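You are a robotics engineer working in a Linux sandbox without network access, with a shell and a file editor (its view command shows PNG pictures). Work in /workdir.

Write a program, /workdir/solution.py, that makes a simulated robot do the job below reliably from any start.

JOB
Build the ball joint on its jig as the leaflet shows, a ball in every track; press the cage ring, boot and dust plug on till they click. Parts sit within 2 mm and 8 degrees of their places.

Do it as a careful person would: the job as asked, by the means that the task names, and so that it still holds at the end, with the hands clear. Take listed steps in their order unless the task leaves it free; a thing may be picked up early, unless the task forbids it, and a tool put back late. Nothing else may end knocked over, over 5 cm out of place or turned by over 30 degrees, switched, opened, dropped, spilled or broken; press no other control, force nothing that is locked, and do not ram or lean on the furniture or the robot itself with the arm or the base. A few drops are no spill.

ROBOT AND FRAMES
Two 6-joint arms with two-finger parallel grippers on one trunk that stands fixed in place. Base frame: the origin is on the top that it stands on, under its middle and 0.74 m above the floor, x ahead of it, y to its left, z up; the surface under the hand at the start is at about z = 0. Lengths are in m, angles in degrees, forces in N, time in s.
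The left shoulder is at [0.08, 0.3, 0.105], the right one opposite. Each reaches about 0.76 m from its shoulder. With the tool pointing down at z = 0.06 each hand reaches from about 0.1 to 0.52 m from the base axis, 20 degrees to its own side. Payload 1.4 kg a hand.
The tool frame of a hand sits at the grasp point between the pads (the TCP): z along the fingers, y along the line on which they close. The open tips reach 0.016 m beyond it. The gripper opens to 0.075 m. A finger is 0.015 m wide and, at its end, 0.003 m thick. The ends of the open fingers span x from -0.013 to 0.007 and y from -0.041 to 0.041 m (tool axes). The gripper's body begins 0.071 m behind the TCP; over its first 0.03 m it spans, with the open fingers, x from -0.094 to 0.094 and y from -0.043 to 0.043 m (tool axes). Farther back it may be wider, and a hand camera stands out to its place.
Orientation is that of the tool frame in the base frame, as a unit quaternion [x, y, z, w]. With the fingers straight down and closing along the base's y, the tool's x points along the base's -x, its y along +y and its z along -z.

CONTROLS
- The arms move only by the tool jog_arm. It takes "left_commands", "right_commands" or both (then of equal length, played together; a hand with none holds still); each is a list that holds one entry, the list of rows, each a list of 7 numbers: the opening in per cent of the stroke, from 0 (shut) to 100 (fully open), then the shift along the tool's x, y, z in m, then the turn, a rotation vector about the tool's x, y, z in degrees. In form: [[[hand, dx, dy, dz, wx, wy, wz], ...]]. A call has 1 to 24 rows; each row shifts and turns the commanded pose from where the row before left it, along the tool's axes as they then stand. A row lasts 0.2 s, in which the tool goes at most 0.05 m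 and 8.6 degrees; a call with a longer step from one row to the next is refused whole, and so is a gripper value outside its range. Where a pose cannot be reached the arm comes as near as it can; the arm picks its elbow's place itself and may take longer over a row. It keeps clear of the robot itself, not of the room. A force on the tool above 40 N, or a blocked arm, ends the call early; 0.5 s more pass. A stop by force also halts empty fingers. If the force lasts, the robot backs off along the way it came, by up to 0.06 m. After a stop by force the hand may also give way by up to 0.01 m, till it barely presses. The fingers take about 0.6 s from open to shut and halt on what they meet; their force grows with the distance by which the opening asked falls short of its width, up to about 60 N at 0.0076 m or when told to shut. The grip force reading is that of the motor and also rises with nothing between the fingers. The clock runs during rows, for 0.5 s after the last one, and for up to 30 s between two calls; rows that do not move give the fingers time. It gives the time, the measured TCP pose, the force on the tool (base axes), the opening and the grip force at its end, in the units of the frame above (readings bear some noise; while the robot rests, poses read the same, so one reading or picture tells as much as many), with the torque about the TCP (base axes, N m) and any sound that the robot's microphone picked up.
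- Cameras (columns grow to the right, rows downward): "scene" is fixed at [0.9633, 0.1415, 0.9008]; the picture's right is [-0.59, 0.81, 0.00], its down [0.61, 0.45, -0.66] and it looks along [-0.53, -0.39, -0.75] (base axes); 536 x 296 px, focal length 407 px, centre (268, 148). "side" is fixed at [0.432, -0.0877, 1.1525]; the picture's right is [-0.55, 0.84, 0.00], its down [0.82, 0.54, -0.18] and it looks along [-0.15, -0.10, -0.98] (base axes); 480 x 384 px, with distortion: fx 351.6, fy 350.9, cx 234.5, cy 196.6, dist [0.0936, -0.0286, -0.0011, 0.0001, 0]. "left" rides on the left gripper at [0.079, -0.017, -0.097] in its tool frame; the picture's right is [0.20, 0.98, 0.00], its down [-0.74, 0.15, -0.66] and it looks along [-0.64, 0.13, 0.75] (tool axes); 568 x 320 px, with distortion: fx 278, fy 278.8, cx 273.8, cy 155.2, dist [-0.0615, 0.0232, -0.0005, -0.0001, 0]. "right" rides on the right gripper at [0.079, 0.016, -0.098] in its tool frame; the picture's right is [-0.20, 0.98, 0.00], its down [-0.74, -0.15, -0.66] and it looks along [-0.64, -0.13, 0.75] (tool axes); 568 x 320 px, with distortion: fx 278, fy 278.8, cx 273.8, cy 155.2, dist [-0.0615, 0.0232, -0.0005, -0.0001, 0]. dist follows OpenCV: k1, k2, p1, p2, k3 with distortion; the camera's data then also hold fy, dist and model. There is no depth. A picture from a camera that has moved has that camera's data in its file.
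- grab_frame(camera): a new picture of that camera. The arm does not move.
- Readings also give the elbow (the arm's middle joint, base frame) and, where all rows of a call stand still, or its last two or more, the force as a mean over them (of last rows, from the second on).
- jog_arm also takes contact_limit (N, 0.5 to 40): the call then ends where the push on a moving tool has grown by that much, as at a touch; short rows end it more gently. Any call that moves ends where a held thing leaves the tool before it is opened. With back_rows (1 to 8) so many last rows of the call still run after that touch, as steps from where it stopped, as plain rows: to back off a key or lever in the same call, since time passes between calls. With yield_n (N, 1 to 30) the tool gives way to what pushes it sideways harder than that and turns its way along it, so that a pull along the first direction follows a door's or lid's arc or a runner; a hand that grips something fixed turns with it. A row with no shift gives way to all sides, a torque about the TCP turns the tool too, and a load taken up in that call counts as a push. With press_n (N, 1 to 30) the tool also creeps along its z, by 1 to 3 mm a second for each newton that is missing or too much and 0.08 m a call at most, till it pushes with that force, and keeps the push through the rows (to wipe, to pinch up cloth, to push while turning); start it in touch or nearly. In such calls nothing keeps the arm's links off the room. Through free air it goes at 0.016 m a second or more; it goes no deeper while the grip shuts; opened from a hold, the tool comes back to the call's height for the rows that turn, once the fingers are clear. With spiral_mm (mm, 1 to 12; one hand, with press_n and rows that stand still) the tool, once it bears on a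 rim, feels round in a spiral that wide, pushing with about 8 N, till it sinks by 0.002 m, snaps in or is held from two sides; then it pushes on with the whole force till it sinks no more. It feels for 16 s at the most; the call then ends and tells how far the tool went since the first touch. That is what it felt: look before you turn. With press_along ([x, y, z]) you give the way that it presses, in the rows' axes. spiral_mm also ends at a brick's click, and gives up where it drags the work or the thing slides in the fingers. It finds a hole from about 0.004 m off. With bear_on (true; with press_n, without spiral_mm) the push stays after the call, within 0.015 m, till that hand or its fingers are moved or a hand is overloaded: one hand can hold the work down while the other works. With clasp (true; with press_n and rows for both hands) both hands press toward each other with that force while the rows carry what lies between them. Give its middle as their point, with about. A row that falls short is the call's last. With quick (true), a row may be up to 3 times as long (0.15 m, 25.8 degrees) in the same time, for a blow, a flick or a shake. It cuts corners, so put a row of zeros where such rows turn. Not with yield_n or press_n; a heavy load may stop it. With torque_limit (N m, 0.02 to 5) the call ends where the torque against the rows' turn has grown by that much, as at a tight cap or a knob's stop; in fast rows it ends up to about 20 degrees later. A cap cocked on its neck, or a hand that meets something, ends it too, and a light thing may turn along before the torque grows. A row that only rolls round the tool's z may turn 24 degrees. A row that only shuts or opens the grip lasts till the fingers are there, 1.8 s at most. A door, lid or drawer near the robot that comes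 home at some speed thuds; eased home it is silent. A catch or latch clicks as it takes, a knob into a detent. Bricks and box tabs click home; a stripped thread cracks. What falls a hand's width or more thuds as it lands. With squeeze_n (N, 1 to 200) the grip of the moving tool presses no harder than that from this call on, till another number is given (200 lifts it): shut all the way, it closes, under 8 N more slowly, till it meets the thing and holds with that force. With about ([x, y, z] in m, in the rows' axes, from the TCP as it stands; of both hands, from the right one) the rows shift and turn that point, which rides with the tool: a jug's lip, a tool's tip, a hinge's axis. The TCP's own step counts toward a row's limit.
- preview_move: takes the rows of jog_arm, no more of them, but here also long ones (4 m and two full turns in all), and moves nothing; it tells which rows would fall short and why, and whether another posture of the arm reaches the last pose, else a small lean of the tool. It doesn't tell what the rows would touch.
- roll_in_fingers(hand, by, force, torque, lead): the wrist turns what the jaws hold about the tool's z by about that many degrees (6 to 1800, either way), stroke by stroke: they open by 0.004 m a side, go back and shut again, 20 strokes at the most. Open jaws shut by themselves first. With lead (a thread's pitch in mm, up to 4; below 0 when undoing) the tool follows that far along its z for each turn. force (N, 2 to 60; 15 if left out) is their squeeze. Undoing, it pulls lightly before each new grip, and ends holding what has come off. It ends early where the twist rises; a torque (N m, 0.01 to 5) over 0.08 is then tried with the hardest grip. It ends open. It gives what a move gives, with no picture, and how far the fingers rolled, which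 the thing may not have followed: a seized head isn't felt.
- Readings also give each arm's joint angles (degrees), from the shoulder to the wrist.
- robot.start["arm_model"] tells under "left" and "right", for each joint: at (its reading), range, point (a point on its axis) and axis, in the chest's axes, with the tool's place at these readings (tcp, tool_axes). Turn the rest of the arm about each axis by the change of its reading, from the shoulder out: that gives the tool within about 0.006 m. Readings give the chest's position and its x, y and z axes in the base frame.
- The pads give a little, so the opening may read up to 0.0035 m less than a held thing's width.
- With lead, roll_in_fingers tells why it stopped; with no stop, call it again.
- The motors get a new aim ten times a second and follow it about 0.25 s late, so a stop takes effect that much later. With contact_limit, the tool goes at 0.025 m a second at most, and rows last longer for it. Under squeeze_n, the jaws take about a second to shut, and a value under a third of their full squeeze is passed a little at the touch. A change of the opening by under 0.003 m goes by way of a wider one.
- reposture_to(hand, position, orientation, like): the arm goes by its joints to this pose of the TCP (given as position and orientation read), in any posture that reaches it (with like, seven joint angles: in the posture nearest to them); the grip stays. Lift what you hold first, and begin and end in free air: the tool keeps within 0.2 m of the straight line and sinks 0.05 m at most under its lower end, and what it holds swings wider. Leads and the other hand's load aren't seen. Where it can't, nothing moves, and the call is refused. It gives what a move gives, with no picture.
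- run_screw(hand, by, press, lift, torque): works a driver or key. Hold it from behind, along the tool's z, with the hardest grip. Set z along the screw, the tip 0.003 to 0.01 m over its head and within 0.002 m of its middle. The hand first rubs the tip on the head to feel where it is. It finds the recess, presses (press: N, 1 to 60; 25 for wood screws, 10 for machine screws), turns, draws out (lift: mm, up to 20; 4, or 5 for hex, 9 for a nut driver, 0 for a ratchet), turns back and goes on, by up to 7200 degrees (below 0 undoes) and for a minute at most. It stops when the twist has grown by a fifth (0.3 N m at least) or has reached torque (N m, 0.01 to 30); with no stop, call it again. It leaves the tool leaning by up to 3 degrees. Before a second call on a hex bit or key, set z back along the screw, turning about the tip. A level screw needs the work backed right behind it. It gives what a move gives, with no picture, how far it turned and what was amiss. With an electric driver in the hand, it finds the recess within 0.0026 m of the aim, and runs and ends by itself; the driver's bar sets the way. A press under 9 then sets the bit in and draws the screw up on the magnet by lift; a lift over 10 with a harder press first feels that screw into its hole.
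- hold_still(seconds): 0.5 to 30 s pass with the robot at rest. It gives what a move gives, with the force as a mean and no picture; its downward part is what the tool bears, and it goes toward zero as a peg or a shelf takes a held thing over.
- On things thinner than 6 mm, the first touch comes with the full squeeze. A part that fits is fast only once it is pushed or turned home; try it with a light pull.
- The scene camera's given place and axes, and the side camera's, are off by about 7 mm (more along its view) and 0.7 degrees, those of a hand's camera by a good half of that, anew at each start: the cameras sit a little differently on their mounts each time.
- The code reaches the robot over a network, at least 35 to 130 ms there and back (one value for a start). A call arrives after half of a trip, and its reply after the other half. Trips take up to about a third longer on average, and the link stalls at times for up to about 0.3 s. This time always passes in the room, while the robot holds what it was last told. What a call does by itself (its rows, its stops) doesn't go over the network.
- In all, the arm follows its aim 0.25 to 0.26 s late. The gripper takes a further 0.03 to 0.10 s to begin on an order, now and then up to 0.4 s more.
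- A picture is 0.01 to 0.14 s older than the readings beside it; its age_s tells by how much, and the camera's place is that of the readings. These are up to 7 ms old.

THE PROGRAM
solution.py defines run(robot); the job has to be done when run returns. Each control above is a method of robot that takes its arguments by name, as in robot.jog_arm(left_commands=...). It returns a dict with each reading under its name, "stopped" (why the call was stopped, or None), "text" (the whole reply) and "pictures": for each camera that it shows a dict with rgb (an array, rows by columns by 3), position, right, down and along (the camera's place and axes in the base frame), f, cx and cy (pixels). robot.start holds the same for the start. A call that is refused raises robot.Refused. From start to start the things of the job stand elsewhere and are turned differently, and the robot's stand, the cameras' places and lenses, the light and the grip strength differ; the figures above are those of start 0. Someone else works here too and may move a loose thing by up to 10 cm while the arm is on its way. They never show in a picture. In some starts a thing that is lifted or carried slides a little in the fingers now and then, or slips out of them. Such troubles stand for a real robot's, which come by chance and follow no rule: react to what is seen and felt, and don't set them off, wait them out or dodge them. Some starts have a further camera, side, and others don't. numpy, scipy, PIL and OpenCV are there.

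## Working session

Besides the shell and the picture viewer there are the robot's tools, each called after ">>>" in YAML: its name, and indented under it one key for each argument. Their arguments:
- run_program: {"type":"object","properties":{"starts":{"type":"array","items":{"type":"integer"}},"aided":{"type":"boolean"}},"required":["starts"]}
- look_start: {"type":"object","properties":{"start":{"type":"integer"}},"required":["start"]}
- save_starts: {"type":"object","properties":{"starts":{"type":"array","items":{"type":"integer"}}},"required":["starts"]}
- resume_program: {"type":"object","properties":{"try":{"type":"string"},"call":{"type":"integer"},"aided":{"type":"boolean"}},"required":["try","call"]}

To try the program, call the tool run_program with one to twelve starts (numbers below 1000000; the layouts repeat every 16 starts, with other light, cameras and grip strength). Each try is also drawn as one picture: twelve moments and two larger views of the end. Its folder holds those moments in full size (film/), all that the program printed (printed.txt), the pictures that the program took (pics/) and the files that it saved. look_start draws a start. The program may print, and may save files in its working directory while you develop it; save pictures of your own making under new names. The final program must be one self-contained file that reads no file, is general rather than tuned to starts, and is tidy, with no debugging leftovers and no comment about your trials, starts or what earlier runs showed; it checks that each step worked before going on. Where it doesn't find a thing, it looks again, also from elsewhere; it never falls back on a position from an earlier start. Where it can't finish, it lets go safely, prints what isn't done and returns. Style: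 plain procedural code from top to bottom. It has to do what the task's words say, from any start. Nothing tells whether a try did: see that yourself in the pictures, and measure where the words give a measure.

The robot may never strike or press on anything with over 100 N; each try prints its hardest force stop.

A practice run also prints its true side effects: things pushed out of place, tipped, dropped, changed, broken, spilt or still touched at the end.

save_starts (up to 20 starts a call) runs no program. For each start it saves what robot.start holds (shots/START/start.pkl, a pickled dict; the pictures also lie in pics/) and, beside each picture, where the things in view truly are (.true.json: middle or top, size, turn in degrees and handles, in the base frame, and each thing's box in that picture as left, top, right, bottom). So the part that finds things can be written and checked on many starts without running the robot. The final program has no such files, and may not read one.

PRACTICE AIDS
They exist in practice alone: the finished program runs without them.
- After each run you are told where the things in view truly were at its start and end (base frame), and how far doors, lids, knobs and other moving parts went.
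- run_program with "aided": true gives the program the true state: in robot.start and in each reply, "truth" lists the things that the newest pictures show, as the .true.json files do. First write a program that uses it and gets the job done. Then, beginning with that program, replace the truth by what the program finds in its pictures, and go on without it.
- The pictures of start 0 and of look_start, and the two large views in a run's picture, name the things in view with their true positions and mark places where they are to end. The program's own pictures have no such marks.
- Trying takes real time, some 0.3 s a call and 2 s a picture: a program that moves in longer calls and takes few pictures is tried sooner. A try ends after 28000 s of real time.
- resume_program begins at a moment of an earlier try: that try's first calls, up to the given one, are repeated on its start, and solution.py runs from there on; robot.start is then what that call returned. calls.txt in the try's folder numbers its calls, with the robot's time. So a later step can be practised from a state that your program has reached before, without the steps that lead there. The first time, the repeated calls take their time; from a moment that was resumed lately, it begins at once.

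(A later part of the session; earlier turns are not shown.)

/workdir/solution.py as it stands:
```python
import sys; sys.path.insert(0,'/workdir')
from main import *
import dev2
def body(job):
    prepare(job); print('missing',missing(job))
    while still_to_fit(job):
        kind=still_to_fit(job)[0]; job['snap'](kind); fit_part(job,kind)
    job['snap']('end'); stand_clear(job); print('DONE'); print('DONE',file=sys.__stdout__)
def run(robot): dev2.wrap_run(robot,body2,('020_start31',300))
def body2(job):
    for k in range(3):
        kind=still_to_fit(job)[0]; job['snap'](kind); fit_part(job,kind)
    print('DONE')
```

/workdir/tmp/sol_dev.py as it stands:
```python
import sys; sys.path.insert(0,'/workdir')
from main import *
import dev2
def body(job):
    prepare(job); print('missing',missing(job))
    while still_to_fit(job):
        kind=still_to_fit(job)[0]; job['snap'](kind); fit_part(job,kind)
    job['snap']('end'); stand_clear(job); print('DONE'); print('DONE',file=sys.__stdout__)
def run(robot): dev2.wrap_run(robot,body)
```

```bash
cd /workdir && cat src/p11*.py
```

```text
# ---------------------------------------------------------------- taking a part

def others_than(job, thing):
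    return [other for other in job["things"] if other is not thing and other.get("merit", 1) > SURE * (other["kind"] == "ball")]


def place_ball(job, ball, foot, sureness):
    """Put a ball where it best suits its lines of sight, the later ones counting more, and a height for its foot."""
    eyes, ways = np.array(ball["sights"]).transpose(1, 0, 2)
    across = (np.eye(3) - ways[:, :, None] * ways[:, None]) * 0.7 ** np.arange(len(ways))[::-1, None, None]
    rows, targets = np.vstack([*across, [0, 0, sureness]]), np.r_[(across @ eyes[..., None]).ravel(), (foot + BALL) * sureness]
    set_pose(job, ball, shift(*np.linalg.lstsq(rows, targets, rcond=None)[0]) @ shift(z=-BALL))
    ball["foot"] = foot, sureness


def relocate_ball(job, view, ball, reach):
    """Find a ball near where it is thought to be."""
    around = spots_round(view, ball, reach)
    odds = ball_odds(view, around)
    found = shift(*around.reshape(-1, 3)[odds.argmax()]) @ shift(z=-BALL)
    fit = locate(view, dict(ball, pose=found), spread(1, 0.01))
    note(job, "ball %.1f" % odds.max(), view, fit)
    close = reach < 0.01
    if fit is None or odds.max() + 8 * fit["score"] < (-3 if close else 0 if ball["merit"] > 0.3 else 2):
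        return False
    eye, middle = view["camera"][:3, 3], apply(fit["pose"], [0, 0, BALL])
    if not close:
        ball.update(sights=[], foot=(PLATE * over_plate(job, on_level(view, project(view, middle), BALL + PLATE)[0]), 0.2))
    ball["sights"].append((eye, unit(middle - eye)))
    place_ball(job, ball, *ball["foot"])
    note(job, "   ball at %s" % (ball["pose"][:3, 3] / MM), None, None)
    return True


def relocate(job, view, thing, reach):
    """Find a thing anew within that reach of its place, and correct the arm's height by it."""
    refresh(job)
    mark_bare(job, view)
    kind, others = thing["kind"], others_than(job, thing)
    if kind == "ball":
        return relocate_ball(job, view, thing, reach)
    perched = over_plate(job, thing["pose"][:3, 3])
    if perched:
        check_jig(job, view["hand"], view)
    variants, lean = headings(kind, 7.5 * DEG) if reach > 8 * MM else None, 3 if perched else 0.7
    fit = locate(view, thing, spread((reach / MM / 2.5, reach / MM / 2.5, 3), (lean, lean, 4)), others, variants=variants)
    note(job, kind, view, fit)
    if part_merit(view, kind, fit) <= 0:
        return False
    if perched:
        set_pose(job, thing, fit["pose"])
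        return True
    in_camera, level = inverse(view["camera"]) @ fit["pose"], upright(fit["pose"], 0.0)
    learn(job, view, fit, seen_by(job, view["hand"], lambda state: level), spread((40, 40, 0.6), (0.5, 0.5, 30)))
    refresh(job)
    fit = locate(view, dict(thing, pose=upright(view["camera"] @ in_camera, 0.0)), spread((1.5, 1.5, 0.3), (0.15, 0.15, 2)), others)
    if fit is None:
        return False
    set_pose(job, thing, upright(fit["pose"], 0.0) if SHAPES[kind]["period"] else shift(*fit["pose"][:2, 3]) @ turn("z", yaw_of(thing["pose"])))
    return True


def go_straight(job, hand, pose, pace, push=None):
    path = straight_path(hand, true_tool(job, hand), pose)
    if joint_room(path).min() < 0:
        raise Mishap("a pose is out of the %s arm's reach" % hand)
    follow(job, hand, path, pace, push)
    refresh(job)


def lift(job, hand, rise):
    """Lift the tool straight up by that much; from where the arm's reach ends it also draws inward."""
    start = true_tool(job, hand)
    path = straight_path(hand, start, shift(z=rise) @ start)
    within = np.cumprod(joint_room(path) > 0.5 * DEG) > 0
    path = np.vstack([true_joints(job, hand), path[within]])
    if not within.all():
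        path = filled([*path, raised(hand, path[-1], start[2, 3] + rise)])
    if rise > 0:
        with suppress(OutOfReach):
            follow(job, hand, path[1:], SLOW)
    refresh(job)


def lift_clear(job, hand):
    """Lift the fingers, or what they hold, above whatever may stand round them."""
    refresh(job)
    thing, tool = job[hand]["held"], true_tool(job, hand)
    lowest = tool[2, 3] - TIP if thing is None else thing["pose"][2, 3]
    work = max(part["pose"][2, 3] + SHAPES[part["kind"]]["height"] for part in mounted(job))
    lift(job, hand, (work if over_plate(job, tool[:3, 3]) else CLUTTER) + MARGIN - lowest)


def holds(job, hand, kind, give=4.0):
    """Whether the fingers stand as far apart as that part is wide, less what the pads give (mm)."""
    return -give < job[hand]["opening"] / MM - GRIPS[kind][1] < 2.5


def check_held(job, hand, view):
    """Find how a held part sits in the fingers. A ball's outline is too faint for that; its width must do."""
    thing = job[hand]["held"]
    refresh(job)
    if not holds(job, hand, thing["kind"]):
        raise Mishap("the %s is not between the fingers" % thing["kind"])
    if thing["kind"] == "ball":
        note(job, "held ball", view, {"pose": thing["pose"], "edges": seen_edges(view, thing), "score": 0, "points": 0})
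        return
    to_thing = adjoint(inverse(thing["in_tool"]) @ shift(z=TIP / 2))
    for size in (1, 3):
        doubt = to_thing @ spread((1.5 * size, 0.3, 1.5 * size), (0.4 * size, 1.5 * size, 1.5 * size)) @ to_thing.T
        fit = locate(view, thing, doubt)
        note(job, "held " + thing["kind"], view, fit)
        if fit is not None and fit["score"] > LEAST_SCORE[thing["kind"]] - 0.05:
            thing["in_tool"] = inverse(view["tool"]) @ fit["pose"]
            refresh(job)
            return
    raise Mishap("the %s cannot be made out in the fingers" % thing["kind"])


def find_anew(job, hand, thing, reach):
    """Look at a thing once more. If it is gone from its place, the bench round there has to be searched."""
    view = look(job, hand)
    if not relocate(job, view, thing, reach):
        forget(job, thing)
        job["decoys"].append(thing["from_jig"])
        observe(job, view)
        suspect(job, thing["pose"][:3, 3], 0.1)
        raise Mishap("the %s is not where it was seen" % thing["kind"])
    chart_view(job, view)
    chart_obstacles(job)


def on_plate(job):
    return [ball for ball in on_bench(job, "ball") if ball["merit"] > SURE and over_plate(job, ball["pose"][:3, 3])]


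def choose_thing(job, kind, aside):
    """The surest thing of a kind that can be taken, and the plan for it; the bench is searched till there is one."""
    for searches in range(30):
        sure = [thing for thing in on_bench(job, kind) if thing["merit"] > (0.2 if kind == "ball" else 0.06) / (1 + searches // 4)]
        if aside:
            sure = on_plate(job)
        for thing in sorted(sure, key=lambda thing: np.linalg.norm(thing["from_jig"][:2, 3]) * (kind == "ball") - 3 * min(thing["merit"], 0.3)):
            plan = plan_move(job, thing, aside)
            if plan is not None:
                return thing, plan
            suspect(job, thing["pose"][:3, 3], 0.08 / (1 + searches))
        if aside and (searches > 2 or not sure):
            break
        search_once(job, SIDE if searches > 2 else [hand for hand in SIDE if "calibrated" in job[hand]])
    raise Trouble("no %s was found within reach" % kind)


def approach(job, kind, aside):
    """Bring an open hand above a part and see it there. Gives the part and the plan for it."""
    for _ in range(12):
        thing, (hand, grasp, spot) = choose_thing(job, kind, aside)
        planned = thing["from_jig"]
        if "calibrated" not in job[hand]:
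            take_turn(job, hand, joints_for(hand, thing["pose"] @ grasp)[None])
            continue
        pose = thing["pose"] @ grasp
        above, down = joints_for(hand, np.array([shift(*(np.r_[-pose[:2, 2], 1] * pick_rise(thing))) @ pose, pose]))
        take_turn(job, hand, np.array([above, down]))
        set_grip(job, hand, open_width(kind))
        if joint_room(above) < 0 or not travel(job, hand, above, onward=[down]):
            bar(job, hand, joints_for(hand, shift(z=pick_rise(thing)) @ pose))
            continue
        find_anew(job, hand, thing, 0.022)
        moved = inverse(planned) @ thing["from_jig"]
        if np.linalg.norm(moved[:3, 3]) < 0.014 and abs(yaw_of(moved)) < 12 * DEG:
            return thing, hand, grasp, spot
    raise Mishap("the hand cannot get to the %s" % kind)


def feel_for_foot(job, hand, ball):
    """Lower the fingers round a ball till they touch what it lies on, for a picture does not tell how far down that is."""
    start = true_tool(job, hand)
    step = max(4 * MM, np.linalg.norm((start[:3, 3] - shoulder(hand))[:2]) * 0.8 * DEG)
    path = joints_for(hand, np.array([shift(z=-drop) @ start for drop in np.arange(1, 12) * step]))
    heights = [start[2, 3]]
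    follow(job, hand, path[:1], SLOW, push=0)
    for onward in np.diff(path[joint_room(path) > 0], axis=0):
        heights.append(true_tool(job, hand)[2, 3])
        note(job, "   touch step %.1f of %.1f tips %.1f" % ((heights[-2] - heights[-1]) / MM, step / MM, tip_height("ball", true_tool(job, hand)) / MM), None, None)
        if len(heights) > 2 and heights[-2] - heights[-1] < 0.35 * step and heights[-3] - heights[-1] < step:
            break
        send_commands(job, hand, [[job[hand]["command"] + onward]], SLOW)
    place_ball(job, ball, tip_height("ball", true_tool(job, hand)), 1.0)
    lift(job, hand, step)


def straddle(job, hand, thing, grasp):
    """Lower the open fingers round a part, looking on the way."""
    kind, hover = thing["kind"], 2.5 * MM * (thing["kind"] == "ball")

    def over(height):
        return shift(z=height) @ thing["pose"] @ grasp
    go_straight(job, hand, over(max(SHAPES[kind]["height"] + 5 * MM - GRIPS[kind][0] * MM, 0.015)), GENTLE)
    find_anew(job, hand, thing, 7 * MM)
    if kind == "ball":
        settle(job, hand, over(0.015), 3 * MM, 2)
        feel_for_foot(job, hand, thing)
    go_straight(job, hand, over(hover), SLOW, push=0)
    short = (true_tool(job, hand) - over(hover))[2, 3]
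    find_anew(job, hand, thing, 4 * MM)
    if min(short, (true_tool(job, hand) - over(hover))[2, 3]) > 6 * MM:
        raise Mishap("the fingers did not get down round the %s" % kind)
    settle(job, hand, over(hover), 1.3 * MM, 3)
    if kind == "ball":
        go_straight(job, hand, over(0.0), SLOW, push=1.5)


def take(job, kind, aside=False):
    """Take a part up. Gives the hand, and a spot on the bench if the part must be passed on there."""
    thing, hand, grasp, spot = approach(job, kind, aside)
    first_seen = thing["pose"]
    straddle(job, hand, thing, grasp)
    set_grip(job, hand, 0.0)
    note(job, "   shut on %s %.1f tips %.1f" % (kind, job[hand]["opening"] / MM, (tip_height(kind, true_tool(job, hand)) - thing["pose"][2, 3]) / MM), None, None)
    if not holds(job, hand, kind, 2.7 if kind == "ball" else 4.0):
        set_grip(job, hand, open_width(kind))
        set_pose(job, thing, first_seen)["merit"] /= 2
        raise Mishap("the fingers missed the %s" % kind)
    in_tool, measured = inverse(grasp), inverse(true_tool(job, hand)) @ thing["pose"]
    in_tool[[0, 2], 3] = measured[[0, 2], 3]
    for double in near(job, thing["pose"], 0.03):
        if double is not thing and double["kind"] == "ball":
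            forget(job, double)
    thing.update(place="hand", hand=hand, in_tool=in_tool, borne=True)
    job[hand]["held"] = thing
    lift(job, hand, 0.015)
    check_held(job, hand, look(job, hand))
    lift_clear(job, hand)
    return hand, spot
```

```bash
cd /workdir && cp tmp/sol_dev.py solution.py && cat src/p01*.py src/p04*.py
```

```text
"""Build the ball joint on its jig: outer race, ball cage, inner race, six balls, cage ring, boot, dust plug.

The hand cameras find each part by fitting its known edges to a picture. The jig serves as the
target against which the arms' readings are corrected. Lengths are in m, angles in radians unless
a name says otherwise, and poses are 4 x 4 matrices.
"""
import re
from contextlib import suppress

import cv2
import numpy as np
from scipy import ndimage
from scipy.spatial.transform import Rotation

MM = 0.001
DEG = np.pi / 180
SIXTH = np.pi / 3
SIDE = {"left": 1.0, "right": -1.0}
OTHER = {"left": "right", "right": "left"}


class Trouble(Exception):
    """The job cannot go on; the message says why."""


class Mishap(Trouble):
    """A step did not work out, but may if it is tried again."""


class OutOfReach(Mishap):
    """The robot would not go all the way, to keep clear of itself."""


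# ---------------------------------------------------------------- poses

def turn(axis, angle):
    """Pose, or stack of poses, turned about the x, y or z axis."""
    angle = np.asarray(angle, float)
    i, j = {"x": (1, 2), "y": (2, 0), "z": (0, 1)}[axis]
    pose = np.tile(np.eye(4), angle.shape + (1, 1))
    pose[..., i, i] = pose[..., j, j] = np.cos(angle)
    pose[..., j, i] = np.sin(angle)
    pose[..., i, j] = -np.sin(angle)
    return pose


def shift(x=0.0, y=0.0, z=0.0):
    pose = np.eye(4)
    pose[:3, 3] = x, y, z
    return pose


def step_to_pose(step):
    """Pose from a shift and a rotation vector."""
    pose = shift(*step[:3])
    pose[:3, :3] = Rotation.from_rotvec(step[3:]).as_matrix()
    return pose


def pose_to_step(pose):
    return np.r_[pose[:3, 3], Rotation.from_matrix(pose[:3, :3]).as_rotvec()]


def inverse(pose):
    return np.linalg.inv(pose)


def apply(pose, points):
    return np.asarray(points) @ pose[:3, :3].T + pose[:3, 3]


def unit(vectors):
    return vectors / np.linalg.norm(vectors, axis=-1, keepdims=True)


def wrap(angle, period=2 * np.pi):
    return (angle + period / 2) % period - period / 2


def yaw_of(pose):
    return np.arctan2(pose[1, 0], pose[0, 0])


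def tilt_of(pose):
    return np.arccos(np.clip(pose[2, 2], -1, 1))


def upright(pose, z=None):
    """The same place and heading without any tilt."""
    return shift(pose[0, 3], pose[1, 3], pose[2, 3] if z is None else z) @ turn("z", yaw_of(pose))


def pointing(heading, pitch=0.0):
    """Tool orientation: fingers down, camera facing the heading, the tips lifted forward by the pitch."""
    return turn("z", heading) @ turn("y", np.pi - pitch)


def spread(shift_mm, turn_deg):
    """Covariance of a pose from its standard deviations along and about the three axes."""
    return np.diag(np.r_[np.broadcast_to(shift_mm, 3) * MM, np.broadcast_to(turn_deg, 3) * DEG] ** 2)


# ---------------------------------------------------------------- fitting shapes to pictures
#
# A view holds a picture, its lens and the camera's pose; a hand camera's view also holds the tool's
# pose and opening. A thing is a dict with a kind and a pose in the base frame.

def make_view(picture, camera=None):
    if camera is None:
        camera = shift(*picture["position"])
        camera[:3, :3] = Rotation.from_matrix(np.array([picture["right"], picture["down"], picture["along"]]).T).as_matrix()
    rgb = np.ascontiguousarray(picture["rgb"][..., :3])
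    tones = np.sqrt(cv2.GaussianBlur(rgb.astype(np.float32), (0, 0), 0.6) + 8) * 16
    gx, gy = cv2.Sobel(tones, -1, 1, 0) / 8, cv2.Sobel(tones, -1, 0, 1) / 8
    energy = (gx * gx + gy * gy).sum(2)
    grain = np.dstack([(gx * gx - gy * gy).sum(2), 2 * (gx * gy).sum(2)]) / (energy + 16)[..., None]
    lens = np.array([[picture["f"], 0, picture["cx"]], [0, picture.get("fy", picture["f"]), picture["cy"]], [0, 0, 1]], float)
    return {"rgb": rgb, "tones": tones, "energy": energy, "grain": grain, "camera": camera, "lens": lens,
            "distortion": np.array(picture.get("dist", np.zeros(5)), float), "fingers": np.zeros(rgb.shape[:2], bool)}


def project(view, points):
    """Pixels of points in the base frame; far outside the picture for those behind or beside the camera."""
    local = (np.asarray(points) - view["camera"][:3, 3]) @ view["camera"][:3, :3]
    depth = np.maximum(local[..., 2], 1e-3)
    x, y = np.clip(local[..., 0] / depth, -3, 3), np.clip(local[..., 1] / depth, -3, 3)
    k1, k2, p1, p2, k3 = view["distortion"]
    r2 = np.minimum(x * x + y * y, 1.8)
    gain = 1 + r2 * (k1 + r2 * (k2 + r2 * k3))
    u = x * gain + 2 * p1 * x * y + p2 * (r2 + 2 * x * x)
    v = y * gain + p1 * (r2 + 2 * y * y) + 2 * p2 * x * y
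    return np.stack([u, v], -1) * view["lens"][[0, 1], [0, 1]] + view["lens"][:2, 2]


def rays(view, pixels):
    flat = cv2.undistortPoints(np.asarray(pixels, float).reshape(-1, 1, 2), view["lens"], view["distortion"])[:, 0]
    return unit(np.c_[flat, np.ones(len(flat))] @ view["camera"][:3, :3].T)


def on_level(view, pixels, z):
    """Where the pixels' rays meet the height z."""
    along, eye = rays(view, pixels), view["camera"][:3, 3]
    return eye + along * ((z - eye[2]) / np.minimum(along[:, 2], -1e-3))[:, None]


def sample(image, pixels, smooth=cv2.INTER_LINEAR):
    """Values of an image at pixels given as a table or a grid; 0 outside."""
    grid = np.asarray(pixels, np.float32)
    if grid.ndim == 2:
        return sample(image, grid[:, None], smooth)[:, 0] if len(grid) else np.zeros((0,) + image.shape[2:])
    return cv2.remap(image, grid[..., 0], grid[..., 1], smooth)


def in_picture(view, pixels, border=3):
    return ((pixels >= border) & (pixels <= np.array(view["rgb"].shape[1::-1]) - 1 - border)).all(-1)


def behind_fingers(points, eye, opening, grow=1.2):
    """Which points, given like the eye in the tool frame, the gripper hides."""
    eye, span = eye / MM, (points - eye) / MM
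    first = np.clip((14 - eye[0]) / np.minimum(span[:, 0], -1e-6), 0, 1)
    last = np.clip((16 + grow - eye[2]) / np.maximum(span[:, 2], 1e-6), first, 1)
    along = first[:, None] + (last - first)[:, None] * np.linspace(0, 1, 40)
    x, y, z = (eye[i] + along * span[:, i:i + 1] for i in range(3))
    out = abs(y) - opening / MM / 2
    finger = (out > -grow) & (out < np.interp(z, [-53, -10.8, 15.8], [25.5, 7.4, 2.6]) + grow) & (z < 15.9 + grow)
    finger &= (x < 6 + grow) & (x > -7.3 - 0.86 * (15.8 - z) - 1.5 * grow)
    return (finger | (z < -56) & (x < 14.1) & (abs(y) < 78)).any(1)


def finger_mask(view):
    height, width = view["rgb"].shape[:2]
    pixels = np.dstack(np.meshgrid(np.arange(1, width + 2, 3.0), np.arange(1, height + 2, 3.0)))
    to_tool, eye = inverse(view["tool"]), view["camera"][:3, 3]
    covered = behind_fingers(apply(to_tool, eye + rays(view, pixels)), apply(to_tool, eye), view["opening"])
    return np.kron(covered.reshape(pixels.shape[:2]), np.ones((3, 3), bool))[:height, :width]


def behind_thing(points, eye, thing):
    """Which points a thing hides from the eye."""
    form, to_thing = SHAPES[thing["kind"]], inverse(thing["pose"])
    start = apply(to_thing, points)
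    along = unit(apply(to_thing, eye) - start)
    to_middle = [0, 0, form["height"] / 2] - start
    nearest = (to_middle * along).sum(1)
    chord = form["radius"] ** 2 + form["height"] ** 2 / 4 - (to_middle ** 2).sum(1) + nearest ** 2
    half = np.sqrt(np.maximum(chord, 0))
    near = (chord > 0) & (nearest + half > 0)
    first = np.maximum(nearest - half, 1.5 * MM)[near, None]
    steps = first + ((nearest + half)[near, None] - first) * np.linspace(0, 1, 44) ** 1.4
    x, y, z = ((start[near, i:i + 1] + steps * along[near, i:i + 1]) / MM for i in range(3))
    hidden = np.zeros(len(points), bool)
    hidden[near] = form["solid"](x, y, z).any(1)
    return hidden


def in_sight(view, points, things):
    """Which points lie in the picture and are hidden neither by the gripper nor by the things."""
    eye = view["camera"][:3, 3]
    seen = in_picture(view, project(view, points))
    if "tool" in view:
        to_tool = inverse(view["tool"])
        seen[seen] = ~behind_fingers(apply(to_tool, points[seen]), apply(to_tool, eye), view["opening"])
    for thing in things:
        seen[seen] = ~behind_thing(points[seen], eye, thing)
    return seen


def seen_edges(view, thing, others=(), fixed=()):
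    """Visible edges of a thing and of those fixed to it, in the thing's frame."""
    eye, to_thing, found = view["camera"][:3, 3], inverse(thing["pose"]), []
    for member in [thing, *fixed]:
        edges = outline(member["kind"], apply(inverse(member["pose"]), eye))
        edges = edges[in_sight(view, apply(member["pose"], edges[:, :3]), [thing, *fixed, *others])]
        relative = to_thing @ member["pose"]
        found.append(np.c_[apply(relative, edges[:, :3]), edges[:, 3:] @ relative[:3, :3].T])
    return np.vstack(found)


def edge_pixels(view, pose, edges):
    """Pixels of edge points and the edges' normals there."""
    pixels = project(view, apply(pose, edges[:, :3]))
    along = project(view, apply(pose, edges[:, :3] + 1e-4 * edges[:, 3:])) - pixels
    return pixels, along[:, ::-1] * [-1, 1] / (np.linalg.norm(along, axis=1, keepdims=True) + 1e-12)


def doubled(normals):
    return np.c_[normals[:, 0] ** 2 - normals[:, 1] ** 2, 2 * normals[:, 0] * normals[:, 1]].astype(np.float32)


def agreement(view, pose, edges):
    """How well the picture's edges follow the given ones: 1 at best, about 0 by chance."""
    pixels, normals = edge_pixels(view, pose, edges)
    return float((sample(view["grain"], pixels) * doubled(normals)).sum() / (len(edges) + 4))


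def agreement_map(view, pose, edges, reach, grain=None):
    """The agreement for every shift in the picture by up to reach pixels."""
    pixels, normals = edge_pixels(view, pose, edges)
    low = np.floor(pixels.min(0)).astype(int) - 3
    size = np.ceil(pixels.max(0)).astype(int) + 4 - low
    stencil = np.zeros((size[1], size[0], 2), np.float32)
    cells = np.round(pixels).astype(int) - low
    np.add.at(stencil, (cells[:, 1], cells[:, 0]), doubled(normals))
    window = cv2.warpAffine(view["grain"] if grain is None else grain, np.c_[np.eye(2), reach - low].astype(float),
                            tuple(int(v) for v in size + 2 * reach), flags=cv2.INTER_NEAREST)
    return cv2.matchTemplate(window, cv2.GaussianBlur(stencil, (0, 0), 0.9), cv2.TM_CCORR) / (len(edges) + 4)


def edge_offsets(view, pixels, normals, reach):
    """Distance along each normal to the nearest clear edge, and a weight for it."""
    steps = np.arange(-reach - 1, reach + 1.01, 0.5)
    across = pixels[:, None] + steps[None, :, None] * normals[:, None]
    sideways = (normals[:, ::-1] * [1, -1])[:, None]
    profile = sum(sample(view["tones"], across + k * sideways, cv2.INTER_CUBIC) for k in (-1, 0, 1)) / 3
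    profile = profile ** 2 / (2 * profile.mean((1, 2), keepdims=True) + 1)
    slope = np.linalg.norm(profile[:, 2:] - profile[:, :-2], axis=2)
    before, here, after, steps = slope[:, :-2], slope[:, 1:-1], slope[:, 2:], steps[2:-2]
    merit = np.where((here >= before) & (here > after), np.sqrt(here) * np.exp(-(steps / reach) ** 2), 0)
    best = np.arange(len(pixels)), merit.argmax(1)
    fine = 0.25 * (before[best] - after[best]) / np.minimum(before[best] - 2 * here[best] + after[best], -1e-6)
    found = (merit[best] > 0) & in_picture(view, pixels, reach + 2)
    return np.where(found, steps[best[1]] + fine, 0), found * here[best] ** 2 / (here[best] ** 2 + 36)


def pixel_slopes(view, pose, points):
    """Change of the points' pixels with a small step of the pose: (points, 2, 6)."""
    pixels = project(view, apply(pose, points))
    return np.stack([project(view, apply(pose @ step_to_pose(step), points)) - pixels for step in np.eye(6) * 1e-6], -1) * 1e6


def refine(view, pose, edges, guess, covariance, reaches=(3, 2.5, 2, 1.5, 1.5)):
    """Pull the pose onto the picture's edges. Also gives what the picture alone says: information and pull."""
    stiffness = np.linalg.inv(covariance)
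    for reach in reaches:
        pixels, normals = edge_pixels(view, pose, edges)
        offsets, weights = edge_offsets(view, pixels, normals, reach)
        slopes = (pixel_slopes(view, pose, edges[:, :3]) * normals[:, :, None]).sum(1)
        weights = weights / 0.3 ** 2 * min(1.0, 60 / max(weights.sum(), 1))
        away, step = pose_to_step(inverse(guess) @ pose), np.zeros(6)
        for _ in range(5):
            robust = weights / (1 + ((offsets - slopes @ step) / (reach / 3.5)) ** 2)
            information, pull = slopes.T @ (robust[:, None] * slopes), slopes.T @ (robust * offsets)
            step = np.linalg.solve(information + stiffness, pull - stiffness @ away)
        pose = pose @ step_to_pose(step)
    return pose, information, pull - information @ step


def locate(view, thing, covariance, others=(), fixed=(), variants=None):
    """Fit a thing near its pose, which is uncertain by the covariance (in the thing's own frame).

    The search also starts from each variant, a pose relative to the thing's. Gives the best fit with its
    score, or None if too little of the thing is in sight.
    """
    guess, form = thing["pose"], SHAPES[thing["kind"]]
    middle = np.array([[0, 0, form["height"] / 2]])
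    grain = view["grain"] * ~view["fingers"][..., None] if thing.get("place") != "hand" else view["grain"]

    def edges_at(pose):
        carried = [dict(member, pose=pose @ inverse(guess) @ member["pose"]) for member in fixed]
        return seen_edges(view, dict(thing, pose=pose), others, carried)

    starts = []
    for variant in [np.eye(4)] if variants is None else variants:
        pose = guess @ variant
        edges = edges_at(pose)
        if len(edges) < 12:
            continue
        slopes = pixel_slopes(view, guess, middle)[0]
        scatter = slopes @ covariance @ slopes.T + 0.5 * np.eye(2)
        reach = int(np.clip(3 * np.sqrt(np.linalg.eigvalsh(scatter)[1]), 2, 110))
        shifts = np.dstack(np.meshgrid(*[np.arange(-reach, reach + 1.0)] * 2))
        surprise = (shifts @ np.linalg.inv(scatter) * shifts).sum(2)
        merit = agreement_map(view, pose, edges, reach, grain) - 0.006 * surprise
        moved = shifts.reshape(-1, 2)[merit.argmax()]
        target, gain = project(view, apply(guess, middle))[0] + moved, covariance @ slopes.T @ np.linalg.inv(scatter)
        step = gain @ moved
        for _ in range(3):
            step = step + gain @ (target - project(view, apply(guess @ step_to_pose(step), middle))[0])
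        starts.append((merit.max(), guess @ step_to_pose(step) @ variant, guess @ variant))
    best = None
    for _, pose, origin in sorted(starts, key=lambda start: -start[0])[:3]:
        for reaches in ((4, 3, 3), (2.5, 2, 1.5, 1.5)):
            edges = edges_at(pose)
            if len(edges) < 12:
                break
            to_origin = adjoint(inverse(origin) @ guess)
            pose, information, pull = refine(view, pose, edges, origin, to_origin @ covariance @ to_origin.T, reaches)
        else:
            fit = {"pose": pose, "information": information, "pull": pull, "edges": edges, "points": len(edges),
                   "score": agreement(view, pose, edges)}
            if best is None or fit["score"] > best["score"]:
                best = fit
    return best


def adjoint(pose):
    """Matrix that carries a small step from a pose's own frame into its parent's."""
    matrix, (x, y, z) = np.kron(np.eye(2), pose[:3, :3]), pose[:3, 3]
    matrix[:3, 3:] = np.array([[0, -z, y], [z, 0, -x], [-y, x, 0]]) @ pose[:3, :3]
    return matrix


def headings(kind, step=6 * DEG):
    """Variants that try every heading in which a shape looks different."""
    period = SHAPES[kind]["period"]
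    return list(turn("z", np.arange(-period / 2, period / 2 - 1e-6, step))) if period else None
```

```bash
cd /workdir && cat src/p09*.py
```

```text
# ---------------------------------------------------------------- telling things from the bench

def hues(view):
    """Per pixel: how green, how blue against red, and how bright it is, on a log scale."""
    red, green, blue = cv2.split(np.log(cv2.GaussianBlur(view["rgb"].astype(np.float32), (0, 0), 1.3) + 4))
    return np.dstack([green - (red + blue) / 2, blue - red, green])


def mark_bare(job, view):
    """Mark the pixels that show bare bench, by the hue that prevails in front of the jig."""
    view["hues"] = hues(view)
    pixels = project(view, job["front spots"])
    pixels = pixels[in_picture(view, pixels)]
    samples = job[view["hand"]].setdefault("bench samples", [])
    samples += list(sample(view["hues"], pixels[sample(np.uint8(view["fingers"]), pixels) == 0]))
    table = np.array(samples[-1500:]).reshape(-1, 3)
    bench = np.median(table, 0)
    for reach in (3, 1.5, 1):
        bench = np.median(table[np.linalg.norm((table - bench)[:, :2] / [0.015, 0.03], axis=1) < reach + 1], 0)
    view["hues"] -= np.float32(bench)
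    calm = cv2.GaussianBlur(view["energy"], (0, 0), 1.0) < 30
    view["bare"] = (np.linalg.norm(view["hues"][..., :2] / [0.018, 0.04], axis=2) < 1) & (view["hues"][..., 2] > -0.8) & calm & ~view["fingers"]


def chart_view(job, view):
    """Enter the bare bench of a view in the chart; behind the jig only where it is seen from the front."""
    chart, eye = job["chart"], view["camera"][:3, 3]
    offsets = chart["local"] - apply(inverse(jig_pose(job)), eye)
    bare = cv2.erode(np.uint8(view["bare"]), np.ones((3, 3)), borderValue=0)
    frontal = (chart["local"][..., 0] < LEAFLET_LINE) | (offsets[..., 0] > 0.8 * abs(offsets[..., 1]))
    seen = sample(bare, project(view, apply(jig_pose(job), chart["local"])), cv2.INTER_NEAREST) > 0
    chart["bare"] |= seen & frontal & (np.linalg.norm(offsets, axis=2) < 0.6)


# ---------------------------------------------------------------- spotting parts
#
# A thing on the bench carries a merit, which tells how sure it is that the thing is there.

RIMS = {"outer race": [(39.75, 25.2), (39.75, 0)], "ball cage": [(27.85, 0), (23.7, 2.7)],
        "inner race": [(15.2, 32.5), (8.8, 32.5), (22.6, 19.4)], "cage ring": [(27.9, 10), (23.75, 10), (27.85, 0)],
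        "boot": [(42.65, 0), (41.4, 8), (15.55, 68), (11.25, 68)], "dust plug": [(14.6, 10), (7.7, 28.4)]}
LEAST_SCORE = {"outer race": 0.5, "ball cage": 0.55, "inner race": 0.4, "cage ring": 0.62, "boot": 0.52, "dust plug": 0.5}
BALL, PLATE, WORKPLACE = 7.5 * MM, 10 * MM, 0.55


def rim_matches(view, kinds):
    """Places on the bench at which the picture shows circles like those of these kinds of part."""
    cell, layers, found = 0.002, {}, []
    corner = view["camera"][:2, 3] + view["camera"][:2, 2] * 0.3 - 0.45
    image = np.dstack([view["tones"], view["energy"] / (view["energy"] + 16) * ~view["fingers"]])
    x, y = np.meshgrid(*[np.arange(-25, 26) * cell / MM] * 2, indexing="ij")
    waves = np.cos(2 * np.arctan2(y, x)), np.sin(2 * np.arctan2(y, x))
    for kind in kinds:
        total = 0
        for radius, z in RIMS[kind]:
            if z not in layers:
                flat = bird_view(view, image, corner, (450, 450), z * MM, cell)
                gx, gy = cv2.Sobel(flat[..., :3], -1, 0, 1), cv2.Sobel(flat[..., :3], -1, 1, 0)
                weight = flat[..., 3] / ((gx * gx + gy * gy).sum(2) + 1)
                layers[z] = (gx * gx - gy * gy).sum(2) * weight, 2 * (gx * gy).sum(2) * weight
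            band = np.exp(-((np.hypot(x, y) - radius) / 1.8) ** 2)
            for layer, wave in zip(layers[z], waves):
                total = total + cv2.filter2D(layer, -1, np.float32(band * wave / band.sum())) / len(RIMS[kind])
        found += [(kind, corner + peak * cell) for peak in peaks(total, 3, 11) if total[tuple(peak)] > 0.15]
    return found


def part_merit(view, kind, fit):
    """Above 0 if a fit is good enough, and in the right colours, to be such a part."""
    if fit is None or fit["points"] < 45:
        return -1.0
    green, blue, light = sample(view["hues"], project(view, apply(fit["pose"], fit["edges"][:, :3]))).T
    if kind == "dust plug":
        coloured = np.median(green) < -0.12
    elif kind == "boot":
        coloured = np.percentile(blue, 15) < -0.2 or np.median(light) < -0.6
    elif kind == "cage ring" or kind == "ball cage":
        coloured = np.median(green) > -0.12 and np.median(blue) < 0.15
    else:
        coloured = np.median(green) > -0.12 and abs(np.median(blue)) < 0.2
    return fit["score"] - LEAST_SCORE[kind] if coloured else -1.0


def ball_cues(view, middles):
    """What speaks for and against a ball with its middle at each point of a grid."""
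    pixels, toward = np.float32(project(view, middles)), middles - view["camera"][:3, 3]
    across = np.cross(toward, [1e-6, 0, 1])
    right, up = (np.float32(project(view, middles + BALL * unit(axis)) - pixels) for axis in (across, np.cross(across, toward)))
    outward = [right * np.float32(np.cos(a)) + up * np.float32(np.sin(a)) for a in np.arange(16) * np.pi / 8]

    def ring(image, size):
        return sum(sample(image, pixels + size * way) for way in outward) / len(outward)

    outlined = 0
    for way, tangent in zip(outward, outward[4:] + outward[:4]):
        u, v = np.moveaxis(tangent, -1, 0)
        outlined = outlined + (sample(view["grain"], pixels + way) * np.dstack([v * v - u * u, -2 * u * v])).sum(2) / (u * u + v * v + 1e-9)
    green, blue, light = cv2.split(view["hues"])
    bench, plate = np.exp(-(green / 0.03) ** 2 - (blue / 0.07) ** 2), np.clip((blue - 0.3) * 3, 0, 1)
    busy = view["energy"] / (view["energy"] + 30)
    return np.dstack([outlined / len(outward), ring(bench, 1.7), ring(plate, 1.7), ring(plate, 0.7), ring(busy, 0.55),
                      ring(np.clip((light - 0.25) * 5, 0, 1), 0.75), np.tanh(ring(light, 0.3)) ** 2, np.ones(pixels.shape[:2])])


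def ball_odds(view, middles):
    """Log odds for a ball at each point of a grid."""
    return ball_cues(view, middles) @ [14.0, 7.0, 3.5, -15.0, 6.5, -6.5, -8.0, -13.5]


def over_plate(job, points):
    return (abs(apply(inverse(jig_pose(job)), points)[..., :2]) < [0.064, 0.07]).all(-1)


def spot_balls(job, view):
    """Places and log odds of what looks like a ball and is no other known thing."""
    height, width = view["rgb"].shape[:2]
    pixels, eye = np.dstack(np.meshgrid(np.arange(width), np.arange(height))), view["camera"][:3, 3]
    low, high = on_level(view, pixels, BALL), on_level(view, pixels, BALL + PLATE)
    middles = np.where(over_plate(job, high)[:, None], high, low).reshape(height, width, 3)
    usable = (np.linalg.norm(middles - eye, axis=2) < 0.55) & in_picture(view, pixels, 10)
    usable &= np.linalg.norm(middles - jig_pose(job)[:3, 3], axis=2) < WORKPLACE
    usable &= cv2.dilate(np.uint8(view["fingers"]), np.ones((9, 9))) == 0
    odds = ball_odds(view, middles)
    cells = tuple(peaks((odds + 2) * usable, 12, 13).T)
    points, odds = middles[cells], odds[cells]
    for thing in job["things"]:
        if thing["kind"] != "ball":
            size = 0.044 if thing["kind"] == "jig" else SHAPES[thing["kind"]]["radius"] + (thing["place"] == "bench") * 8 * MM
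            apart = (np.linalg.norm((points - thing["pose"][:3, 3])[:, :2], axis=1) > size) & ~behind_thing(points, eye, thing)
            points, odds = points[apart], odds[apart]
    return zip(points, odds)


def forget(job, thing):
    job["things"] = [other for other in job["things"] if other is not thing]


def on_bench(job, kind=None):
    return [thing for thing in job["things"] if thing["place"] == "bench" and kind in (None, thing["kind"])]


def near(job, pose, distance):
    return [thing for thing in on_bench(job) if np.linalg.norm((thing["pose"] - pose)[:2, 3]) < distance]


def on_leaflet(job, view, pose, radius):
    """Whether something seen behind the jig has no bare bench round it, and so is only a picture."""
    pixels = project(view, apply(pose, circle(radius / MM + 14, 0)[:, :3] * MM))
    return (inverse(jig_pose(job)) @ pose)[0, 3] > LEAFLET_LINE and sample(np.float32(view["bare"]), pixels).mean() < 0.25


def enter_parts(job, view):
    """Enter the parts that a view shows; where two claim the same place, the better fit stays."""
    used = [thing["kind"] for thing in job["things"] if thing["place"] != "bench"]
    for kind, place in rim_matches(view, [kind for kind in RIMS if kind not in used]):
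        pose = shift(*place)
        distance = np.linalg.norm(pose[:3, 3] - view["camera"][:3, 3])
        if distance > 0.6 or np.linalg.norm(place - jig_pose(job)[:2, 3]) > WORKPLACE:
            continue
        if over_plate(job, pose[:3, 3]) or on_leaflet(job, view, pose, SHAPES[kind]["radius"]):
            continue
        fit = locate(view, {"kind": kind, "pose": pose}, spread((3, 3, 3), (1, 1, 6)), job["things"][:1], variants=headings(kind, 10 * DEG))
        merit = part_merit(view, kind, fit)
        if merit > 0:
            merit *= min(1.0, fit["points"] / len(SHAPES[kind]["edges"]) * 2.5)
            rivals = near(job, fit["pose"], SHAPES[kind]["radius"] + 8 * MM)
            if all(rival["kind"] == "ball" or rival["score"] + rival["merit"] < fit["score"] + merit for rival in rivals):
                for rival in rivals:
                    forget(job, rival)
                part = {"kind": kind, "place": "bench", "merit": merit, "score": fit["score"]}
                job["things"].append(set_pose(job, part, upright(fit["pose"], 0.0)))


def spots_round(view, ball, reach):
    """A grid of places round a ball's middle, square to the line of sight."""
    middle, steps = apply(ball["pose"], [0, 0, BALL]), np.arange(-reach, reach, 0.7 * MM)
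    return middle + np.dstack(np.meshgrid(steps, steps)) @ np.linalg.svd([middle - view["camera"][:3, 3]])[2][1:]


def enter_balls(job, view):
    """Enter the balls that a view shows, and doubt those that it should show and does not."""
    eye, missed = view["camera"][:3, 3], on_bench(job, "ball")
    for middle, odds in spot_balls(job, view):
        pose, merit = shift(*middle) @ shift(z=-BALL), min(odds + 1.5, 5) / 20
        known = [ball for ball in near(job, pose, 0.02) if ball["kind"] == "ball"]
        merit -= 0.07 * sum(np.linalg.norm((jig_pose(job) @ decoy - pose)[:2, 3]) < 0.015 for decoy in job["decoys"])
        if not known and merit > 0 and not on_leaflet(job, view, pose, BALL):
            job["things"].append(set_pose(job, {"kind": "ball", "place": "bench", "merit": merit}, pose))
        elif known and any(known[0] is ball for ball in missed):
            if merit > 0.1:
                x, y, _ = (middle + known[0]["pose"][:3, 3]) / 2
                set_pose(job, known[0], shift(x, y, PLATE * over_plate(job, [x, y, 0])))
            known[0]["merit"] = min(known[0]["merit"] + merit, 0.5)
            missed = [ball for ball in missed if ball is not known[0]]
    for ball in missed:
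        rim = ball["pose"][:3, 3] + np.array([(-14, 0, 8), (14, 0, 8), (0, -14, 8), (0, 14, 8)]) * MM
        if np.linalg.norm(rim[0] - eye) < 0.45 and in_sight(view, rim, [thing for thing in job["things"] if thing is not ball]).all():
            ball["merit"] -= 0.1 if ball["merit"] < 0.3 or ball_odds(view, spots_round(view, ball, 8 * MM)).max() < -5 else 0
        if ball["merit"] <= 0:
            forget(job, ball)


# ---------------------------------------------------------------- searching the bench

SURE = 0.12


def start_search(job):
    """Spots on the bench, each with the chance that a part lies there unseen."""
    x, y = (grid.ravel() for grid in np.meshgrid(np.arange(-0.4, 0.33, 0.03), np.arange(-0.6, 0.61, 0.03)))
    spots = apply(jig_pose(job), np.c_[x, y, 0 * x])
    within = (np.min([np.linalg.norm(spots - shoulder(hand), axis=1) for hand in SIDE], 0) < 0.72) & (np.hypot(x, y) < WORKPLACE)
    job["spots"], job["decoys"] = spots[within], []
    job["front spots"] = spots[(abs(x + 0.04) < 0.2) & (abs(y) < 0.45) & (np.hypot(x, y) > 0.09)]
    job["doubt"] = job["usual"] = (np.exp(-(np.hypot(x, y) / 0.34) ** 2) * np.where((x > LEAFLET_LINE) | (x < -0.3), 0.4, 1))[within]


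def insight(job, hand, postures):
    """The chance that each posture's picture reveals a ball on each spot."""
    seen, distances, steepness = sightings(job, hand, postures, job["spots"])
    return seen * np.interp(distances, [0.3, 0.45, 0.65], [0.85, 0.55, 0.0]) * np.interp(steepness, [0.25, 0.55], [0.3, 1])


def observe(job, view):
    """Take in all that a view shows of the bench."""
    refresh(job)
    mark_bare(job, view)
    chart_view(job, view)
    enter_parts(job, view)
    enter_balls(job, view)
    chart_obstacles(job)
    shown = insight(job, view["hand"], view["joints"][None])[0] * in_sight(view, job["spots"] + [0, 0, BALL], standing(job))
    bare = sample(cv2.blur(np.float32(view["bare"]), (9, 9)), project(view, job["spots"]))
    job["doubt"] = job["doubt"] * (1 - shown * (0.3 + 0.7 * bare)) + 0.01 * job["usual"]
    job[view["hand"]]["novelty"] *= 1 - 0.8 * np.exp(-(posture_distances(job[view["hand"]]["bank"], view["joints"]) / 0.6) ** 2)
    note(job, "observe", view, None)


def make_ready(job, hand):
    """Correct an arm's readings before its first use, and take in what its camera saw meanwhile."""
    if "calibrated" not in job[hand]:
        for view in calibrate(job, hand):
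            observe(job, view)


def park(job, hand):
    """Draw an arm in and up, away from the jig and from the other arm."""
    arm = job[hand]
    wake(job, hand)
    places = tool_pose(hand, arm["bank"])[:, :3, 3]
    away = np.minimum(np.linalg.norm(places - jig_pose(job)[:3, 3], axis=1), 0.32) + 0.5 * np.minimum(places[:, 1] * SIDE[hand], 0.45)
    merits = 1 + away + np.minimum(places[:, 2], 0.15) - np.maximum(np.linalg.norm(places - shoulder(hand), axis=1), 0.22)
    arm["parked"] = go_to_best(job, hand, arm["bank"], merits - 0.02 * abs(arm["bank"] - true_joints(job, hand)).max(1))


def take_turn(job, hand, postures=None):
    """Make way for an arm: the other one is parked if it has been used or is near these postures."""
    other = OTHER[hand]
    in_the_way = postures is not None and gaps(job, hand, postures, STROKE)[:, OTHER_ARM].min() < 0.03
    if not job[other].get("parked") and (in_the_way or "calibrated" in job[other]):
        park(job, other)
    job[hand]["parked"] = False
    make_ready(job, hand)


def search_once(job, hands):
    """Look at the bench from where most is to be learnt."""
    choices = []
    for hand in hands:
        wake(job, hand)
        bank = job[hand]["bank"]
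        merits = insight(job, hand, bank) @ job["doubt"] * job[hand]["novelty"] / (1 + 0.08 * abs(bank - true_joints(job, hand)).max(1))
        choices.append((merits.max() * (0.6 if job[hand]["parked"] or "calibrated" not in job[hand] else 1), hand, merits))
    for _, hand, merits in sorted(choices, key=lambda choice: -choice[0]):
        take_turn(job, hand)
        set_grip(job, hand, NEARLY_SHUT)
        if go_to_best(job, hand, job[hand]["bank"], merits):
            observe(job, look(job, hand))
            return
    raise Trouble("no arm can get to a place to look from")


def suspect(job, place, reach):
    """Parts may lie unseen round a place."""
    job["doubt"] = job["doubt"] + 2 * np.exp(-(np.linalg.norm((job["spots"] - place)[:, :2], axis=1) / reach) ** 2)


def missing(job):
    """The kinds of which too few have been found."""
    sure = [thing["kind"] for thing in job["things"] if thing["place"] != "bench" or thing["merit"] > SURE * (thing["kind"] == "ball")]
    return [kind for kind in RIMS if kind not in sure] + ["ball"] * (6 - sure.count("ball"))
```

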